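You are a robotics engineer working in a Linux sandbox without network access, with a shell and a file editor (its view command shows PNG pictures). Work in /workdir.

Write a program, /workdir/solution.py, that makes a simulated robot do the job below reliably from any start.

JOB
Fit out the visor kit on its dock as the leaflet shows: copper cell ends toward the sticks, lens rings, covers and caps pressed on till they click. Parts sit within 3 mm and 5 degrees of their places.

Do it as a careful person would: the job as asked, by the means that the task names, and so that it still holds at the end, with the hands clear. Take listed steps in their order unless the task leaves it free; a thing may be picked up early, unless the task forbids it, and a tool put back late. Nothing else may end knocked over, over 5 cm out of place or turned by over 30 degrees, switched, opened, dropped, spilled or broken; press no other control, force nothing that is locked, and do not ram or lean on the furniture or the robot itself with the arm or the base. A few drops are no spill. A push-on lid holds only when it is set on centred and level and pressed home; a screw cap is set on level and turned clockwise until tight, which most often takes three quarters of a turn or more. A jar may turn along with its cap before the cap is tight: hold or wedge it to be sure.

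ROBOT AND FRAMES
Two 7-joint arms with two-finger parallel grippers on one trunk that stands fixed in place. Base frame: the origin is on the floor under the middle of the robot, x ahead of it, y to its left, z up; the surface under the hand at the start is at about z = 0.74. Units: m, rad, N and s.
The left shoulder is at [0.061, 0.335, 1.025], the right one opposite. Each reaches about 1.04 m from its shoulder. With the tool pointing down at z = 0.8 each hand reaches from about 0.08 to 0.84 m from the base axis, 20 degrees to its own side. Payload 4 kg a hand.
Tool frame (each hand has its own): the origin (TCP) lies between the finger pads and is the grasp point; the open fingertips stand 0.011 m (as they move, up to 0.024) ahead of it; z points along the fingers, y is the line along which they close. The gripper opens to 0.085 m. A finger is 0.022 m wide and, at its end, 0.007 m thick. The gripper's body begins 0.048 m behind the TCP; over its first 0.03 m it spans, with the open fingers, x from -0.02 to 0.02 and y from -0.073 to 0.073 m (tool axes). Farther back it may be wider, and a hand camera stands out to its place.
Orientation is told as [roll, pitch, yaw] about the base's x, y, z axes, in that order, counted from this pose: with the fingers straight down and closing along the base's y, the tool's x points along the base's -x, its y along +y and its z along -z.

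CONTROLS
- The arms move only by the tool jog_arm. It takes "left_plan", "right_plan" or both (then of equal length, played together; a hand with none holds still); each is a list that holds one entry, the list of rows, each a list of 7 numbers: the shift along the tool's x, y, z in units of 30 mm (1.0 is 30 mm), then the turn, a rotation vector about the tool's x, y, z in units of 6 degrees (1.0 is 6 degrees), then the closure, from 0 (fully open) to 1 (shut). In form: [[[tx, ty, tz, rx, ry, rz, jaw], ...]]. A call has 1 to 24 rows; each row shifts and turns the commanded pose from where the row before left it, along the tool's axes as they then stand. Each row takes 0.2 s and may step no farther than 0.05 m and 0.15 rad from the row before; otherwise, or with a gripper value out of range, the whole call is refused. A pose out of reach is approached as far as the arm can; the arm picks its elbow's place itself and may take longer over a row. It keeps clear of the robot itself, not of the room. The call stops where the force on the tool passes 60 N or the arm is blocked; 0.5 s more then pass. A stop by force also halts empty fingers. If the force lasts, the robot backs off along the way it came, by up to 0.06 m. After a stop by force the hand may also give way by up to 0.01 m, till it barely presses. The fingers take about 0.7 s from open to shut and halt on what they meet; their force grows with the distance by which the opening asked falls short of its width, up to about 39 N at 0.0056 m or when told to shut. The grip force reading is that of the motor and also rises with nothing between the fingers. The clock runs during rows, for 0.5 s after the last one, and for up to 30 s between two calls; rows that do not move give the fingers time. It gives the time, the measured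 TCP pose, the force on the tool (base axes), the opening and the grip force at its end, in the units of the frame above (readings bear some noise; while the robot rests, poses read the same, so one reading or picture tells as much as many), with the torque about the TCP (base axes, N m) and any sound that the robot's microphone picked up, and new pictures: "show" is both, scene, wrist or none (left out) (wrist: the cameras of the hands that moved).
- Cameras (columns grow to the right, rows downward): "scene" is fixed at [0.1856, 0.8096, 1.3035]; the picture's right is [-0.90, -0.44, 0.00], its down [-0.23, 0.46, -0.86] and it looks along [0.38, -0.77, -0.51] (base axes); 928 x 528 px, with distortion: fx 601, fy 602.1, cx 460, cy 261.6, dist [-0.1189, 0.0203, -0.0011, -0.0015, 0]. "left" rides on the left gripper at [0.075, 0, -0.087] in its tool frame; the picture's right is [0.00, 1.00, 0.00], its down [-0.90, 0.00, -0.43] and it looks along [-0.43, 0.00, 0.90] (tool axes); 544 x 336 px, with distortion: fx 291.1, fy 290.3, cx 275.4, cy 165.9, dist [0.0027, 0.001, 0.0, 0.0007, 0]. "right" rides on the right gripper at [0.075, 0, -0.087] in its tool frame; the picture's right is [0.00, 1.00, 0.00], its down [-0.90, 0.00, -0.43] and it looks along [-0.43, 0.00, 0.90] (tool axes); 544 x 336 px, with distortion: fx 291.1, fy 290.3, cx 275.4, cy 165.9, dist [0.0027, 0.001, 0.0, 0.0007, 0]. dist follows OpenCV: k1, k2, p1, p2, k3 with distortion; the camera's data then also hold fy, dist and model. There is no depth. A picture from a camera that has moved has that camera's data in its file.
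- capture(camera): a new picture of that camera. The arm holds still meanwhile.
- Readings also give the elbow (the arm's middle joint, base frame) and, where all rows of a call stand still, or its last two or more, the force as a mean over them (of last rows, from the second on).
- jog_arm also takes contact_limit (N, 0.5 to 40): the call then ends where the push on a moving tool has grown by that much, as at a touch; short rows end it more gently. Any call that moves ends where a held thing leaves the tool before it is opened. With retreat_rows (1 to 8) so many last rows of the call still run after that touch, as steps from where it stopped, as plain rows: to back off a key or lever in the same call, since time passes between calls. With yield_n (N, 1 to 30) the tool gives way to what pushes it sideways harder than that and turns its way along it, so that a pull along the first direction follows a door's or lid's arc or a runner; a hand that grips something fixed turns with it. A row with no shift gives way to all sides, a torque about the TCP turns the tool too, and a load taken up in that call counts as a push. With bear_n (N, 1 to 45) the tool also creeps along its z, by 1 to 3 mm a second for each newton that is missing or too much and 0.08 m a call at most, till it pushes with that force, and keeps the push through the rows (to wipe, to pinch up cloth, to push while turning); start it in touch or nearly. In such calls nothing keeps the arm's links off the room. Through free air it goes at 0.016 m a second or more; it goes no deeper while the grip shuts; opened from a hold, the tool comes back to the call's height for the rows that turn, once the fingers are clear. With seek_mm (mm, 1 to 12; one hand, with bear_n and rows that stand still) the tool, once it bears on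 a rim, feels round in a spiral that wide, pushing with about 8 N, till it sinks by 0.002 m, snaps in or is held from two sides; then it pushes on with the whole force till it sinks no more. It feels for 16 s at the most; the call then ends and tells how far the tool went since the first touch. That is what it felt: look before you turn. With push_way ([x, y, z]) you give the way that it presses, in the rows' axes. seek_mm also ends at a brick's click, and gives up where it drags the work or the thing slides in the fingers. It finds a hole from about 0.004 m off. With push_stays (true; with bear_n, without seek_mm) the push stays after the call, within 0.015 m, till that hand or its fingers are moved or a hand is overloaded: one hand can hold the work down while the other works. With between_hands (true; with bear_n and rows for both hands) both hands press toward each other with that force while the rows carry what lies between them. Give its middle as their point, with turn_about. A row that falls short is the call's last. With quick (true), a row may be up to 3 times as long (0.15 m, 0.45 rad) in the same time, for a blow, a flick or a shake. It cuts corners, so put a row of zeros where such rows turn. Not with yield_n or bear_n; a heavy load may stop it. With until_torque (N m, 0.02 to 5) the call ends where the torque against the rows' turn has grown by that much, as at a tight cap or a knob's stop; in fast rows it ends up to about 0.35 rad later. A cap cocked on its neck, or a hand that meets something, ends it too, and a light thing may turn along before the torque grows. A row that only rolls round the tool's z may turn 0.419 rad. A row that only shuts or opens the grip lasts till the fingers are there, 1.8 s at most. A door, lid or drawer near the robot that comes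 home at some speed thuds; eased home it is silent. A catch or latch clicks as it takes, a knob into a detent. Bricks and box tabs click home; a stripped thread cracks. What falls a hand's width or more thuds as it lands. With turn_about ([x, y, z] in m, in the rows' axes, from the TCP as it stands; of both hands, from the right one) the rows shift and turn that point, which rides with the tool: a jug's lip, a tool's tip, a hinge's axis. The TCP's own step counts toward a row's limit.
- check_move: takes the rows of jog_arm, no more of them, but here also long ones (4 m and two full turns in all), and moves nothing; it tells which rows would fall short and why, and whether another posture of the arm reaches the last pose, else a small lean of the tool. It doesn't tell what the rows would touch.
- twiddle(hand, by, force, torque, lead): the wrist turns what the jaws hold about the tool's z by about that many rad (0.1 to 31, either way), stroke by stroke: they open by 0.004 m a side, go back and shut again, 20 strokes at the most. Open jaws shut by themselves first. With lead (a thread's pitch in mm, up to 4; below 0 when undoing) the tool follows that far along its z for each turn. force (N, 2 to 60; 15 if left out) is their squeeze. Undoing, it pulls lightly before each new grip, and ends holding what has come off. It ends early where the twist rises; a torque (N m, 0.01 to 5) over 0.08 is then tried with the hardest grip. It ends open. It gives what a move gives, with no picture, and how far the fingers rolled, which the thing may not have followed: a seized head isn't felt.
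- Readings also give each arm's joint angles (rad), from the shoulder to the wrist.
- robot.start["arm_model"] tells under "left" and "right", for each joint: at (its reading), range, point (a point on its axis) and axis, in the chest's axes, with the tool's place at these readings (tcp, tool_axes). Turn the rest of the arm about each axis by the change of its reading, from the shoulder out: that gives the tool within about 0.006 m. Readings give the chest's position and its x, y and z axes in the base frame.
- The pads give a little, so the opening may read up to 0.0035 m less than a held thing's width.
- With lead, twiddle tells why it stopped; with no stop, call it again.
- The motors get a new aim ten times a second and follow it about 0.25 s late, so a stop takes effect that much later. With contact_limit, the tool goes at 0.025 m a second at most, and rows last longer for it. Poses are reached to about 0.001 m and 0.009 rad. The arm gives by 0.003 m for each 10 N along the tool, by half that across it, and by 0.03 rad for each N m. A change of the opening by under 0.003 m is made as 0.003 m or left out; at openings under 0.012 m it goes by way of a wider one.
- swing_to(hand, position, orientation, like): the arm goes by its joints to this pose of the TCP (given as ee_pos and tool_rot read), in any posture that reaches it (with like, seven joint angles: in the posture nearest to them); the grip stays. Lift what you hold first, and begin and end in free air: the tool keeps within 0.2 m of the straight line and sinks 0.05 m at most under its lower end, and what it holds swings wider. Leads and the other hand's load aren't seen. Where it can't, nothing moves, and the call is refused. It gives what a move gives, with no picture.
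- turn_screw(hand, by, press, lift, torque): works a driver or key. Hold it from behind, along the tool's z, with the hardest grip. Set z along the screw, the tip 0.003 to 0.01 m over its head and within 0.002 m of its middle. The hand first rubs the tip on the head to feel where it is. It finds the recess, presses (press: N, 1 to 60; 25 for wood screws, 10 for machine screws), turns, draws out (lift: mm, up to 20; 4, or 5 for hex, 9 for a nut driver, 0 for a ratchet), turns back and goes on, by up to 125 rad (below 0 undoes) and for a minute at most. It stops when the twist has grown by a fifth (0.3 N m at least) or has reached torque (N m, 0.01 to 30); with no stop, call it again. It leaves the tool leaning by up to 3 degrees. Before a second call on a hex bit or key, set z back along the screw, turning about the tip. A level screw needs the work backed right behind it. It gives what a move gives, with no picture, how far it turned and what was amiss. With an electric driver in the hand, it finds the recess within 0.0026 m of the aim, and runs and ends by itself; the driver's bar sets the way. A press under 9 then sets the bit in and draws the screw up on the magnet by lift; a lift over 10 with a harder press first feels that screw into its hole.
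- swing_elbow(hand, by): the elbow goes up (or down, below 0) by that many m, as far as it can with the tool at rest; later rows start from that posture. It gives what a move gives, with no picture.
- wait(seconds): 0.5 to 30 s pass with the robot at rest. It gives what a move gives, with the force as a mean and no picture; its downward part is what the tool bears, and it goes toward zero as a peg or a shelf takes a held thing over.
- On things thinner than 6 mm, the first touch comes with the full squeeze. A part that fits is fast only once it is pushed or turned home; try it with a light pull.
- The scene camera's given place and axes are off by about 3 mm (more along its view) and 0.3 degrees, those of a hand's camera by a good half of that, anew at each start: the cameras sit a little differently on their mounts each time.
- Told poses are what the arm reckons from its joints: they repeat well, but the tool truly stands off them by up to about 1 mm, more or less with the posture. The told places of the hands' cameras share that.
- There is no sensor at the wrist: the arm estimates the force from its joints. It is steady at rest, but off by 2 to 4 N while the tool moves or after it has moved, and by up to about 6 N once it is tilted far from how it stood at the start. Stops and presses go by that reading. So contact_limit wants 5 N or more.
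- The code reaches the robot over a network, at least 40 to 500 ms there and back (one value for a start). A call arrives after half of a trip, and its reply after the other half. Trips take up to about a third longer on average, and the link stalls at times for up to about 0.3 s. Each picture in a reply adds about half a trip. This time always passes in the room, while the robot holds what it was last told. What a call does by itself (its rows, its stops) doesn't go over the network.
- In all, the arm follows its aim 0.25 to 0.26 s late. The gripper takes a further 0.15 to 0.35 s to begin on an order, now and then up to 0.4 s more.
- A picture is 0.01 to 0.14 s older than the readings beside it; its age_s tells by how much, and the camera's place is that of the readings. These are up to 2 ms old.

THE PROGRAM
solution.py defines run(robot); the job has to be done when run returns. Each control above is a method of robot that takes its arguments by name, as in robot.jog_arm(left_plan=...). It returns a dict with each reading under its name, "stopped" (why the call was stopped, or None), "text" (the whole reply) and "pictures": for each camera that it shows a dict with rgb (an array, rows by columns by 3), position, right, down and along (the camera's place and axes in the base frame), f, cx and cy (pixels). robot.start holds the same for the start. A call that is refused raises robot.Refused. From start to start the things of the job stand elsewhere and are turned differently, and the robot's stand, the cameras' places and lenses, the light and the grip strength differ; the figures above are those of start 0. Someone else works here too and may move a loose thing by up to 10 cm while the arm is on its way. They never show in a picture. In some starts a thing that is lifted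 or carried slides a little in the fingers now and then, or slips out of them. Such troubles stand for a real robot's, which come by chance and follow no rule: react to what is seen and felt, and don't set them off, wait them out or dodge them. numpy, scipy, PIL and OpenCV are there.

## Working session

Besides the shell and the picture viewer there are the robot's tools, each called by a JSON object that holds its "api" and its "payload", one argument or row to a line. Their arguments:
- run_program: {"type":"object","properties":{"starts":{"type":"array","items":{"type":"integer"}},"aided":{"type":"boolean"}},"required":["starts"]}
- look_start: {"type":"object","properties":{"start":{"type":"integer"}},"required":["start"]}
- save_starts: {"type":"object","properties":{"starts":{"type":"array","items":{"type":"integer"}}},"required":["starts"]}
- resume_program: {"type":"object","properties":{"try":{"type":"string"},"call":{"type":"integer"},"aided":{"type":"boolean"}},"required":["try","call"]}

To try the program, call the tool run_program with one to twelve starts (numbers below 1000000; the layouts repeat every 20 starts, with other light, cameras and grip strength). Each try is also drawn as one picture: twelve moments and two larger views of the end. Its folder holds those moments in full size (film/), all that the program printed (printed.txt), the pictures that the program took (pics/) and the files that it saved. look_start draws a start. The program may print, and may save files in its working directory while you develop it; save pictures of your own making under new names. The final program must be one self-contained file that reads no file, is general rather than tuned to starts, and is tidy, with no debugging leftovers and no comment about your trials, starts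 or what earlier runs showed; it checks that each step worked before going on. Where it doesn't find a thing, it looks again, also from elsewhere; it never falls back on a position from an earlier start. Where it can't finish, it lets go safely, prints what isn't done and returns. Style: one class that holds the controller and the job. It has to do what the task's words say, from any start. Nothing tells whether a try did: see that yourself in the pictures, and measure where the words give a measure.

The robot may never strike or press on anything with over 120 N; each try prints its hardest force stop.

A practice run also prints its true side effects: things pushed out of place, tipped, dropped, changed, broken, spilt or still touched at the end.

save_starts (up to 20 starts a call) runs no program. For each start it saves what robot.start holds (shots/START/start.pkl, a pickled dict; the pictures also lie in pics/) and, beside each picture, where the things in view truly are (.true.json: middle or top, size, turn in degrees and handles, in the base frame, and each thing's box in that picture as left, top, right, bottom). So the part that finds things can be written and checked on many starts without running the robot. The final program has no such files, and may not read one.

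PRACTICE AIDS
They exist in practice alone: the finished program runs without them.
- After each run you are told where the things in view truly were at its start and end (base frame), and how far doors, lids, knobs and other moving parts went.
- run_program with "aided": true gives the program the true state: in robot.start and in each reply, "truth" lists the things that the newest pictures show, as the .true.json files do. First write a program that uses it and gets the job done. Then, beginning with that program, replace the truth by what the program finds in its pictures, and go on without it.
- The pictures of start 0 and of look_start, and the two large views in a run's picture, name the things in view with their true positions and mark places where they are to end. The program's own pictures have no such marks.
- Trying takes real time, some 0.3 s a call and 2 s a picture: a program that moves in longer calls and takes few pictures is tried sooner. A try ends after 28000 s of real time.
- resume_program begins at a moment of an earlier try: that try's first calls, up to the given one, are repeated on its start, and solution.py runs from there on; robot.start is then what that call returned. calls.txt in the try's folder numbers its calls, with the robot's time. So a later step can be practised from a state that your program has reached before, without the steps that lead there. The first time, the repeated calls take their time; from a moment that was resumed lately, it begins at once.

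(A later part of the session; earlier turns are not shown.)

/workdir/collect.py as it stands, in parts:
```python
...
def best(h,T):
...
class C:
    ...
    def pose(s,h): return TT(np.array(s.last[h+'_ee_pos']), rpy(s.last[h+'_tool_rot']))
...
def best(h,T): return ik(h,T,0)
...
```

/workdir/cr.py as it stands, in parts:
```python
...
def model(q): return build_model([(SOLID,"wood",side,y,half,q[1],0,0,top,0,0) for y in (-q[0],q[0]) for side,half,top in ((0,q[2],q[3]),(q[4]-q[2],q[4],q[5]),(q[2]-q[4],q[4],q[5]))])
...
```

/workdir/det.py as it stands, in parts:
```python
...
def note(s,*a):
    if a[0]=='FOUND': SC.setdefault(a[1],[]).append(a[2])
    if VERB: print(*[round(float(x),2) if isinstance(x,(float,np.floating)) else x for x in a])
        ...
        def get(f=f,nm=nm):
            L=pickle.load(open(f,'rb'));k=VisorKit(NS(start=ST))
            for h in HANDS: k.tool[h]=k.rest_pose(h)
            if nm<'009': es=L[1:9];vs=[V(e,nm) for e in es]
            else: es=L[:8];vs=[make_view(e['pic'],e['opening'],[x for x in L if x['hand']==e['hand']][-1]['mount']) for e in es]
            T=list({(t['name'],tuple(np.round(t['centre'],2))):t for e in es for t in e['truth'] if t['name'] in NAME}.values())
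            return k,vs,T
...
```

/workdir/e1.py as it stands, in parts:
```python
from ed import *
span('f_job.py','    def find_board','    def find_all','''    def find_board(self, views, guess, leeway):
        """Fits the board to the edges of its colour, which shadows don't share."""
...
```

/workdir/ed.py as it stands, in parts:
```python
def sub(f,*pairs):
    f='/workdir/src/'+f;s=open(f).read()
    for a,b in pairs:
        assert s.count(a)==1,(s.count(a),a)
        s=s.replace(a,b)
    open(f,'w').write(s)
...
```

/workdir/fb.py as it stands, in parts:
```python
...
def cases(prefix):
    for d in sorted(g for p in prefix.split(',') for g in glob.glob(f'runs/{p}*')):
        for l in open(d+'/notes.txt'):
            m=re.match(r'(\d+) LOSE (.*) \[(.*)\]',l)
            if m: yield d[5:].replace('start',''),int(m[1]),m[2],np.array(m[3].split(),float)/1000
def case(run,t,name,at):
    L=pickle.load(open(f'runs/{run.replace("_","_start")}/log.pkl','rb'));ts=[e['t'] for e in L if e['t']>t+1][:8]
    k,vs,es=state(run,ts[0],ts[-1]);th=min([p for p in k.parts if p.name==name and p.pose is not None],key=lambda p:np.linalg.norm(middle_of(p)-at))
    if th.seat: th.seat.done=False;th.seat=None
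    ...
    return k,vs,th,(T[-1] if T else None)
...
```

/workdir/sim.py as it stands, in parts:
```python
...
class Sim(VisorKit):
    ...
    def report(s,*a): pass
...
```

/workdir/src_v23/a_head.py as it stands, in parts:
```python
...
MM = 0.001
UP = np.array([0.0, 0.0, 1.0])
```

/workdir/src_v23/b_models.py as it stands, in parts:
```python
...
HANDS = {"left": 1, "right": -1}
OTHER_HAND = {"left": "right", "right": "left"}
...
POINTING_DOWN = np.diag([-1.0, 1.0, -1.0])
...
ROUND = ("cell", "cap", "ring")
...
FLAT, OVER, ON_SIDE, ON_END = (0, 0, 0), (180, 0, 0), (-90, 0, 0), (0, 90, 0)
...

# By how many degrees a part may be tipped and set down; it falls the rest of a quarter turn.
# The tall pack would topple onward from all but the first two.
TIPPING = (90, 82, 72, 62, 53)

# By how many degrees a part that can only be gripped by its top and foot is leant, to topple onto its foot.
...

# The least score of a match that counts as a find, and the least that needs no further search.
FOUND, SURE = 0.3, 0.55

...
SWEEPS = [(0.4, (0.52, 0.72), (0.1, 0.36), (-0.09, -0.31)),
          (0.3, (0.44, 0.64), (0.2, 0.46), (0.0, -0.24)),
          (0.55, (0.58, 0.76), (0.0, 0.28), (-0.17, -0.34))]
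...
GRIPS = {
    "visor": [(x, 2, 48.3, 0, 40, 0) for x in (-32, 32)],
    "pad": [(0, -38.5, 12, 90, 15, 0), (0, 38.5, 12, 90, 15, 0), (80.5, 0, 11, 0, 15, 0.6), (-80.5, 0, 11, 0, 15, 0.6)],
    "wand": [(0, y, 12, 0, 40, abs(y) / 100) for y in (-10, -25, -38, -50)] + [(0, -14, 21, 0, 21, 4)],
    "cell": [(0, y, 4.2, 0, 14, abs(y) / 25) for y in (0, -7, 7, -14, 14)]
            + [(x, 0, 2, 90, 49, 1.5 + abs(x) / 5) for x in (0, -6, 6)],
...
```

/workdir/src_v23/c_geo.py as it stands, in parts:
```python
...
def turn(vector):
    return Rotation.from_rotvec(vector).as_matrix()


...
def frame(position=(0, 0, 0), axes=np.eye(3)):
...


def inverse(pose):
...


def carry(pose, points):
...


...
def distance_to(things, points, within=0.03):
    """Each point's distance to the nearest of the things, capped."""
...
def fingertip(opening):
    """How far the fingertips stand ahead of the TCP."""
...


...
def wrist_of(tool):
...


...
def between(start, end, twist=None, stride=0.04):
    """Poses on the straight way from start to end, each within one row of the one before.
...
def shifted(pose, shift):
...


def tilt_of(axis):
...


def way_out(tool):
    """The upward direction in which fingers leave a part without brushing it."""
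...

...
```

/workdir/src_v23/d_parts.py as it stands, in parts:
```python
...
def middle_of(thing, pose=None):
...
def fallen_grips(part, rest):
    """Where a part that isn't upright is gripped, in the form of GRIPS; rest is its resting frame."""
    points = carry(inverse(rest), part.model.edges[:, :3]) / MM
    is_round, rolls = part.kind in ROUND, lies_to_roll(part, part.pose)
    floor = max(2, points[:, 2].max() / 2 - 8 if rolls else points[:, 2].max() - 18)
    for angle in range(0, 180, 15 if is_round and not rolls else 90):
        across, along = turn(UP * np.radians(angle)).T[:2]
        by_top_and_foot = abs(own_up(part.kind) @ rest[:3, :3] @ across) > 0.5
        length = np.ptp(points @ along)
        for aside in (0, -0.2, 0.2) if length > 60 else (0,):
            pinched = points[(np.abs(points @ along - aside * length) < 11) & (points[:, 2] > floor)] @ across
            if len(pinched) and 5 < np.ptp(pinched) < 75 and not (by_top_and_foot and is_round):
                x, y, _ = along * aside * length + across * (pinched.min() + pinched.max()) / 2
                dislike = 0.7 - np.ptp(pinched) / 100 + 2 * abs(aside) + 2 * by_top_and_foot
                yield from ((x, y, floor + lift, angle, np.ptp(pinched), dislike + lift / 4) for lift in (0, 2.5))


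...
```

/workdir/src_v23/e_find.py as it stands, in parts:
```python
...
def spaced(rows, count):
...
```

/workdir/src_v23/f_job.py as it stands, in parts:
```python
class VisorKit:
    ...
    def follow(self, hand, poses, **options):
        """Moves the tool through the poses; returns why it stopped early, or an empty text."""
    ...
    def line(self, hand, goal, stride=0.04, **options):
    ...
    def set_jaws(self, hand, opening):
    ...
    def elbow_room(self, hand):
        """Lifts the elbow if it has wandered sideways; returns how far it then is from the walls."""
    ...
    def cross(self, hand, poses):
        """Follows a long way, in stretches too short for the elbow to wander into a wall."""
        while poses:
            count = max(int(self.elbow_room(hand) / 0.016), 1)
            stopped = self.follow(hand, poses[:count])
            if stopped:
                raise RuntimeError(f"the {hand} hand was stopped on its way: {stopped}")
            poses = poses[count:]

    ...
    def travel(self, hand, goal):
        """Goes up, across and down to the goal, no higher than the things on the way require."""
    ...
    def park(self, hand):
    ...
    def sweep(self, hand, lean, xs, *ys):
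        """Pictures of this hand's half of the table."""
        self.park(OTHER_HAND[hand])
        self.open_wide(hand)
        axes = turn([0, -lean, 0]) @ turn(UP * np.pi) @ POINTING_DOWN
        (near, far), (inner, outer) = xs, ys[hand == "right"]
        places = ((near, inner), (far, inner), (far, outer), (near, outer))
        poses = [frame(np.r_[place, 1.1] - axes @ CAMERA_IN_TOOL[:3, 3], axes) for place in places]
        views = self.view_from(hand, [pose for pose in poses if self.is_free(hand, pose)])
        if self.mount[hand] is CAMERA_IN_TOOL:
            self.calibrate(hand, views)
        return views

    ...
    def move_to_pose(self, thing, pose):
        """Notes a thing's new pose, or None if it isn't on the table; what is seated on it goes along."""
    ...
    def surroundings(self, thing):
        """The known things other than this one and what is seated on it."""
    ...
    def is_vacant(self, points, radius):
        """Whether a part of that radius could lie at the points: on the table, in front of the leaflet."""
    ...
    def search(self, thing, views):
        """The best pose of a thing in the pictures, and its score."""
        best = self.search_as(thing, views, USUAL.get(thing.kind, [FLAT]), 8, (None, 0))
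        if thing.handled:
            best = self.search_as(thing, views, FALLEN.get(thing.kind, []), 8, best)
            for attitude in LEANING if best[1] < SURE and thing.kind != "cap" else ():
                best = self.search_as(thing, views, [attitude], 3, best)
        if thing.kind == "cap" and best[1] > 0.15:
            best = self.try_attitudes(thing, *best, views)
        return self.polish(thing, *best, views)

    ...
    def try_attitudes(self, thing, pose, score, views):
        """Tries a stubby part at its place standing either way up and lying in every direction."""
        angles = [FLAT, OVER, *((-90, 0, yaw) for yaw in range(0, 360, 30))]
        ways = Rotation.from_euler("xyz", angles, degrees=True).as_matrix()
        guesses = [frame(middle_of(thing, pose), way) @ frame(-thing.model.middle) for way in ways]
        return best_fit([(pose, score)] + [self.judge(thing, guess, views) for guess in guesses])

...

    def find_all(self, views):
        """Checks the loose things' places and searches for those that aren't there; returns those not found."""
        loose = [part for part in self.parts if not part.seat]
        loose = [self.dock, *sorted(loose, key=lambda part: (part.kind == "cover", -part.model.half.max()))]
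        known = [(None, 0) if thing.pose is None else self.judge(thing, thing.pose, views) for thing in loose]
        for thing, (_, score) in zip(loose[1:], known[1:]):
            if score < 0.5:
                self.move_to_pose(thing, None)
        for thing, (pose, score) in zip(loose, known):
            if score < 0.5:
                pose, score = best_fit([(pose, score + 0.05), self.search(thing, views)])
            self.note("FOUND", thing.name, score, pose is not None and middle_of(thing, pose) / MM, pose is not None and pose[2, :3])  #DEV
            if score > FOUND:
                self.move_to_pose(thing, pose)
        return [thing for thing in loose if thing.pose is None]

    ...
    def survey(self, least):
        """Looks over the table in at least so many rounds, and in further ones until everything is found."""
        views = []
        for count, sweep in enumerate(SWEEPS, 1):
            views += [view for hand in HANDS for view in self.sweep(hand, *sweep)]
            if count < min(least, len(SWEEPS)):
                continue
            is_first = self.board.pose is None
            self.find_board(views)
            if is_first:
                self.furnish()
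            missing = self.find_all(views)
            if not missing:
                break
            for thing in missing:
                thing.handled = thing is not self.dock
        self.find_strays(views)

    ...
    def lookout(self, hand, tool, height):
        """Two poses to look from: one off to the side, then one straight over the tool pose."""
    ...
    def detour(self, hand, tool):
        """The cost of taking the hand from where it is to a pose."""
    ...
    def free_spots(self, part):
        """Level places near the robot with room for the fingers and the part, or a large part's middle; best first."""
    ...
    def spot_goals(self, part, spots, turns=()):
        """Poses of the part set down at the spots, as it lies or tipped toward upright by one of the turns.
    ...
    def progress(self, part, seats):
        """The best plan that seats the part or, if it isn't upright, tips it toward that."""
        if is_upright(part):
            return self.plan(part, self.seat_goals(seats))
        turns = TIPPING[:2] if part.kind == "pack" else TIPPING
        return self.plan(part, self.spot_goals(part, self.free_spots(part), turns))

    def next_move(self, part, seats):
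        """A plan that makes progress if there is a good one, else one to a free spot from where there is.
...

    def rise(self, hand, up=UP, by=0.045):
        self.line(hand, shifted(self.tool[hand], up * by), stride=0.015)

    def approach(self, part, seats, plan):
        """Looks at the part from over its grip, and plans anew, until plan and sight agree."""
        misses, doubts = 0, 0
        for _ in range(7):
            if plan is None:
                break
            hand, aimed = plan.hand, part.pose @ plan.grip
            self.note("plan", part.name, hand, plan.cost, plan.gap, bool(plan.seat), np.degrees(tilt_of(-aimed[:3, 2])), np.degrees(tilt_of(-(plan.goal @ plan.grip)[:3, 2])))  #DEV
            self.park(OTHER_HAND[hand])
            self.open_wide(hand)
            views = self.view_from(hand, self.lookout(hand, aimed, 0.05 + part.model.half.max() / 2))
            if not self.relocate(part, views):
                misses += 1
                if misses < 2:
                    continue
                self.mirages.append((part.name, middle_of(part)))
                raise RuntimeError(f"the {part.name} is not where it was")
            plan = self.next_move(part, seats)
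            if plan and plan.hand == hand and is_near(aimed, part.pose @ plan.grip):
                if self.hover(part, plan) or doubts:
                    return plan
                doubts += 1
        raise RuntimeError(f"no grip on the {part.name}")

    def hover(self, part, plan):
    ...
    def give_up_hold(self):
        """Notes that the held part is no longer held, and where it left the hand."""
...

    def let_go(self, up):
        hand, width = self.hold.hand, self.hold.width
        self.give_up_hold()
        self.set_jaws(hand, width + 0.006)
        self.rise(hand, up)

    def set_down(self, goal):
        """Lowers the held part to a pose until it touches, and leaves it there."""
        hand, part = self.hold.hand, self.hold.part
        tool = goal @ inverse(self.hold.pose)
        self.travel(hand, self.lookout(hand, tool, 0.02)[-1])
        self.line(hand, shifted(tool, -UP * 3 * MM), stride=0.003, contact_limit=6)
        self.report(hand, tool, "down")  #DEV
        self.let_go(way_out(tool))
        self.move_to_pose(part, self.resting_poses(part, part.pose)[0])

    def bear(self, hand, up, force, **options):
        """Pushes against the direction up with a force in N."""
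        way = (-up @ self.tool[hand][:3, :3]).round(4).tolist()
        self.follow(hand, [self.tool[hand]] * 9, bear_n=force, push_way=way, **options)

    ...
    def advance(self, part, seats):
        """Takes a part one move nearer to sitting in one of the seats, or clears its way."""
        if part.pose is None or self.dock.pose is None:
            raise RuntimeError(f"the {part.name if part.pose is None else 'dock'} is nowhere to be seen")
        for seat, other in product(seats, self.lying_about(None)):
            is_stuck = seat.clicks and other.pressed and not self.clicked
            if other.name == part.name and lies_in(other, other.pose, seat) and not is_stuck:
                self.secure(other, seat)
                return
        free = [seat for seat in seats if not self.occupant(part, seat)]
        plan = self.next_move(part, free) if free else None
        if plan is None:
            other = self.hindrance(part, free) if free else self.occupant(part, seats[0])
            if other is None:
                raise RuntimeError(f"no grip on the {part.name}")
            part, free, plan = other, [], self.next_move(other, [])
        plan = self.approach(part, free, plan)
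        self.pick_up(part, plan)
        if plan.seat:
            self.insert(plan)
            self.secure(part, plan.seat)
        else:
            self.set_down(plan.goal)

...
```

View /workdir/v/a.png

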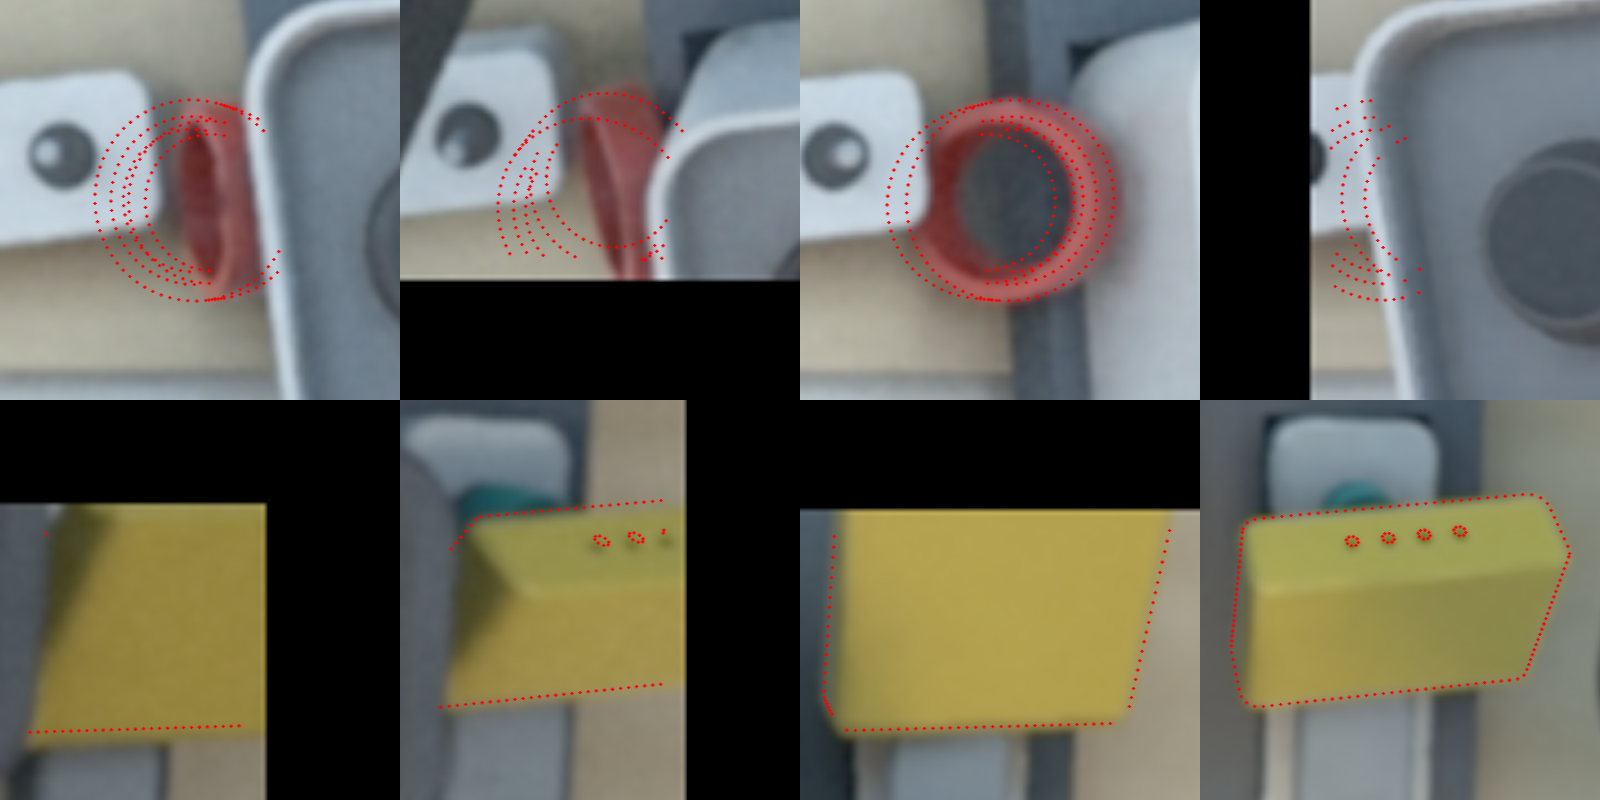

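```bash
cd /workdir && python3 - <<'E'
from ed import *
sub('f_job.py',('''            count = max(int(self.elbow_room(hand) / 0.016), 1)
''','''            room = self.elbow_room(hand)
            wrists = distance_to(self.room[-1:], np.array([wrist_of(pose) for pose in (self.tool[hand], *poses)]), 2.0)
            wander = np.cumsum(0.016 + np.maximum(-np.diff(wrists), 0))
            count = max(np.searchsorted(wander, room), 1)
'''),
('''        if thing.kind == "cap" and best[1] > 0.15:
''','''        if best[1] > 0.15 and (thing.kind == "cap" or thing.kind in ROUND and thing.handled and best[1] < SURE):
'''),
('''        """Tries a stubby part at its place standing either way up and lying in every direction."""
        angles = [FLAT, OVER, *((-90, 0, yaw) for yaw in range(0, 360, 30))]
''','''        """Tries a round part at its place standing either way up, and lying or leaning in every direction."""
        tilts = (-90,) if score > SURE or not thing.handled else (-55, -90, -125)
        angles = [FLAT, OVER, *product(tilts, [0], range(0, 360, 30))]
'''),
('''        turns = TIPPING[:2] if part.kind == "pack" else TIPPING
        return self.plan(part, self.spot_goals(part, self.free_spots(part), turns))
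''','''        return self.plan(part, self.spot_goals(part, self.free_spots(part), TIPPING.get(part.kind, TIPPING["other"])))
'''),
('''    def rise(self, hand, up=UP, by=0.045):
''','''    def rise(self, hand, up=UP, by=0.045):
'''),
('''    def let_go(self, up):
        hand, width = self.hold.hand, self.hold.width
        self.give_up_hold()
        self.set_jaws(hand, width + 0.006)
        self.rise(hand, up)
''','''    def let_go(self, up, by=0.045):
        hand, width = self.hold.hand, self.hold.width
        self.give_up_hold()
        self.set_jaws(hand, width + 0.006)
        self.rise(hand, up, by)
'''),
('''        self.let_go(way_out(tool))
''','''        if part.kind == "pad":
            self.let_go(-tool[:3, 2], 0.08)
        else:
            self.let_go(way_out(tool))
'''),
('''    def bear(self, hand''','''    def dislodge(self, part):
        """Drags a part that no grip gets at with the shut fingertips, toward where there is most room."""
        others = [other for other in self.surroundings(part) if other is not self.board] + self.room[1:]
        points, chance = carry(part.pose, spaced(part.model.edges[:, :3], 60)), np.random.default_rng(part.troubles)

        def room_toward(way):
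            rooms = [distance_to(others, points + way * share, 0.015).mean() for share in (0.3, 0.6, 1)]
            return sum(rooms) + 3 * MM * chance.random() - (not self.is_vacant(middle_of(part) + 2 * way, 0.03))

        way = max((turn(UP * angle)[0] * 0.045 for angle in np.arange(16) * np.pi / 8), key=room_toward)
        options = []
        for hand, point, yaw in product(HANDS, points[points[:, 2] > middle_of(part)[2]], np.arange(6) * np.pi / 3):
            tool = frame(point + UP * fingertip(0), turn(UP * yaw) @ POINTING_DOWN)
            effort = sum(self.effort(hand, shifted(tool, way * share), 0, others) for share in (0, 0.5, 1))
            off_middle = np.linalg.norm((point - middle_of(part))[:2])
            options.append((effort / 3 + self.detour(hand, tool) + 40 * off_middle + chance.random(), hand, tool))
        cost, hand, tool = min(options, key=lambda option: option[0])
        self.note("DRAG", part.name, cost, hand, way, tool[:3, 3])  #DEV
        if cost < np.inf:
            part.handled = True
            self.reach_over(hand, tool, 0.0)
            if self.line(hand, shifted(tool, -UP * 6 * MM), stride=0.003, contact_limit=6):
                self.follow(hand, between(self.tool[hand], shifted(self.tool[hand], way), stride=0.005), bear_n=6)
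                self.report(hand, tool, "dragged")  #DEV
            self.rise(hand)

    def reach_over(self, hand, tool, opening):
        """Brings the empty hand to a little over a tool pose, with its fingers that far apart."""
        self.park(OTHER_HAND[hand])
        self.travel(hand, self.lookout(hand, tool, 0.03)[-1])
        self.set_jaws(hand, opening)

    def bear(self, hand'''),
('''        self.park(OTHER_HAND[hand])
        self.travel(hand, self.lookout(hand, tool, 0.03)[-1])
        self.set_jaws(hand, opening)
        self.line(hand, shifted(tool, up * 0.02))
''','''        self.reach_over(hand, tool, opening)
        self.line(hand, shifted(tool, up * 0.02))
'''),
('''        """Looks at the part from over its grip, and plans anew, until plan and sight agree."""''','''        """Looks at the part from over its grip, and plans anew, until plan and sight agree; None if they don't."""'''),
('''                doubts += 1
        raise RuntimeError(f"no grip on the {part.name}")
''','''                doubts += 1
        return None
'''),
('''            if other is None:
                raise RuntimeError(f"no grip on the {part.name}")
            part, free, plan = other, [], self.next_move(other, [])
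        plan = self.approach(part, free, plan)
''','''            if other is not None:
                part, free, plan = other, [], self.next_move(other, [])
        plan = self.approach(part, free, plan)
        if plan is None:
            self.dislodge(part)
            raise RuntimeError(f"no grip on the {part.name}")
'''),
('''    def find_all(self, views):''','''    def find_all(self, views, enough):'''),
('''            if score > FOUND:
                self.move_to_pose(thing, pose)
        return [thing''','''            if score > enough:
                self.move_to_pose(thing, pose)
        return [thing'''),
("missing = self.find_all(views)","missing = self.find_all(views, FOUND if count < len(SWEEPS) else FAINT)"))
sub('b_models.py',('''# By how many degrees a part may be tipped and set down; it falls the rest of a quarter turn.
# The tall pack would topple onward from all but the first two.
TIPPING = (90, 82, 72, 62, 53)
''','''# By how many degrees a part may be tipped and set down; it falls the rest of the way by itself.
TIPPING = {"pack": (90, 82), "pad": (112, 105), "other": (90, 82, 72, 62, 53)}
'''),('''# The least score of a match that counts as a find, and the least that needs no further search.
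FOUND, SURE = 0.3, 0.55''','''# The least score of a match that is worth a closer look, that counts as a find, and that needs no further search.
FAINT, FOUND, SURE = 0.2, 0.3, 0.55'''))
sub('d_parts.py',('''    points = carry(inverse(rest), part.model.edges[:, :3]) / MM
''','''    if part.kind == "pad":
        yield from ((x, y, floor, *grip) for x, y, _, *grip in GRIPS["pad"] for floor in (4, 7))
    points = carry(inverse(rest), part.model.edges[:, :3]) / MM
'''))
E
sed -i 's/k.find_all(\([a-z]*\))/k.find_all(\1,FOUND)/' det.py cache.py; grep -n "find_all" *.py | grep -v solution | cut -c1-120
cat > t.py <<'E'
from fb import *
det.VERB=0
for run,t,name,at in [c for c in cases('023') if (c[0],c[1]) in [('023_106',270),('023_111',423),('023_104',1386),('023_108',510)]][int(sys.argv[1])::2]:
    k,vs,th,T=case(run,t,name,at);t0=time.time();p,s=k.search(th,vs);th.pose=p
    S=[x for x in k.seats if x.name==name and not x.done]
    t1=time.time();P=k.next_move(th,S)
    print(run,name,round(s,2),middle_of(th)*1000,'tilt %.0f'%np.degrees(tilt_of(p[:3,2])),T and (T['centre'],T['tilt']),'%.0f %.0fs'%(t1-t0,time.time()-t1),P and (round(P.cost,1),P.hand,P.gap,P.grip[:3,3]*1000,P.goal[:3,3],round(np.degrees(tilt_of(-(th.pose@P.grip)[:3,2]))),round(np.degrees(tilt_of(-(P.goal@P.grip)[:3,2])))))
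    if not P:
        k.reach_over=lambda h,tool,o:None;k.line=lambda *a,**o:'';det.VERB=1;t0=time.time();k.dislodge(th);det.VERB=0;print(time.time()-t0)
E
bash both.sh t.py | sed 's/np.float64//g;s/array//g'
```

```text
cache.py:6:    k,vs,T=get();SC.clear();k.find_board(vs,likely_board(vs)[1]);k.find_all(vs,FOUND);k.find_board(vs,k.board
det.py:36:        k,vs,T=get();t0=time.time();SC.clear();k.find_board(vs);k.find_all(vs,FOUND);print(nm,round(time.time(
e1.py:2:span('f_job.py','    def find_board','    def find_all','''    def find_board(self, views, guess, leeway):
e1.py:13:            missing = self.find_all(views)
e1.py:20:            missing = self.find_all(views)
offline.py:14:    t0=time.time();k,vs=kit(nm,L);k.find_all(vs);out=[]
023_104 pack 0.57 [ 648.99 -144.1   807.79] tilt 130 ([0.647, -0.145, 0.806], 49) 25 5s None
DRAG pack 1.04 right [0.04 0.   0.  ] [ 0.66 -0.14  0.85]
0.6044456958770752
023_108 wand 0.52 [551.15 167.73 764.89] tilt 143 ([0.55, 0.172, 0.772], 41) 24 4s None
DRAG wand 1.95 left [0.04 0.02 0.  ] [0.52 0.16 0.81]
0.6152894496917725
023_106 red ring 0.21 [535.8  192.21 777.01] tilt 176 ([0.536, 0.187, 0.773], 120) 48 5s ((3.4), 'left', 0.014, ([ -5.17,   2.98, -10.68]), ([ 0.42, -0.15,  0.77]), 37, 48)
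023_111 pad 0.55 [407.13  43.91 752.68] tilt 180 None 41 68s ((7.5), 'left', 0.014, ([-11.42,  38.5 ,  -2.53]), ([0.41, 0.01, 0.82]), 56, 56)
```

```bash
cd /workdir && ls && wc -l src/*.py
```

```text
ba.py
bd.py
both.sh
build.py
c1.py
cache.py
cache0.pkl
cache1.pkl
cam.py
cb.py
cc.py
cf.py
cf2.py
close.py
collect.py
colours.pkl
cr.py
cr2.py
det.py
dims.py
dk.py
dv.py
e1.py
e2.py
ed.py
fb.py
fp.py
hb.py
hb2.py
hb3.py
hb4.py
hs.py
kin.py
lib.py
ls_.py
mounts.pkl
ms.py
offline.py
pics
poses.pkl
resume.py
runs
shots
show.py
sim.py
solution.py
sq.py
src
src_v17
src_v20
src_v21
src_v23
st.py
start0
sv.py
t.py
t2.py
tab.py
tr.py
v
vw.py
x1.py
x2.py
x3.py
x4.py
    17 src/a_head.py
   135 src/b_models.py
   330 src/c_geo.py
   113 src/d_parts.py
   200 src/e_find.py
   956 src/f_job.py
    17 src/r_state.py
    27 src/z_aided.py
    30 src/z_debug.py
  1825 total
```

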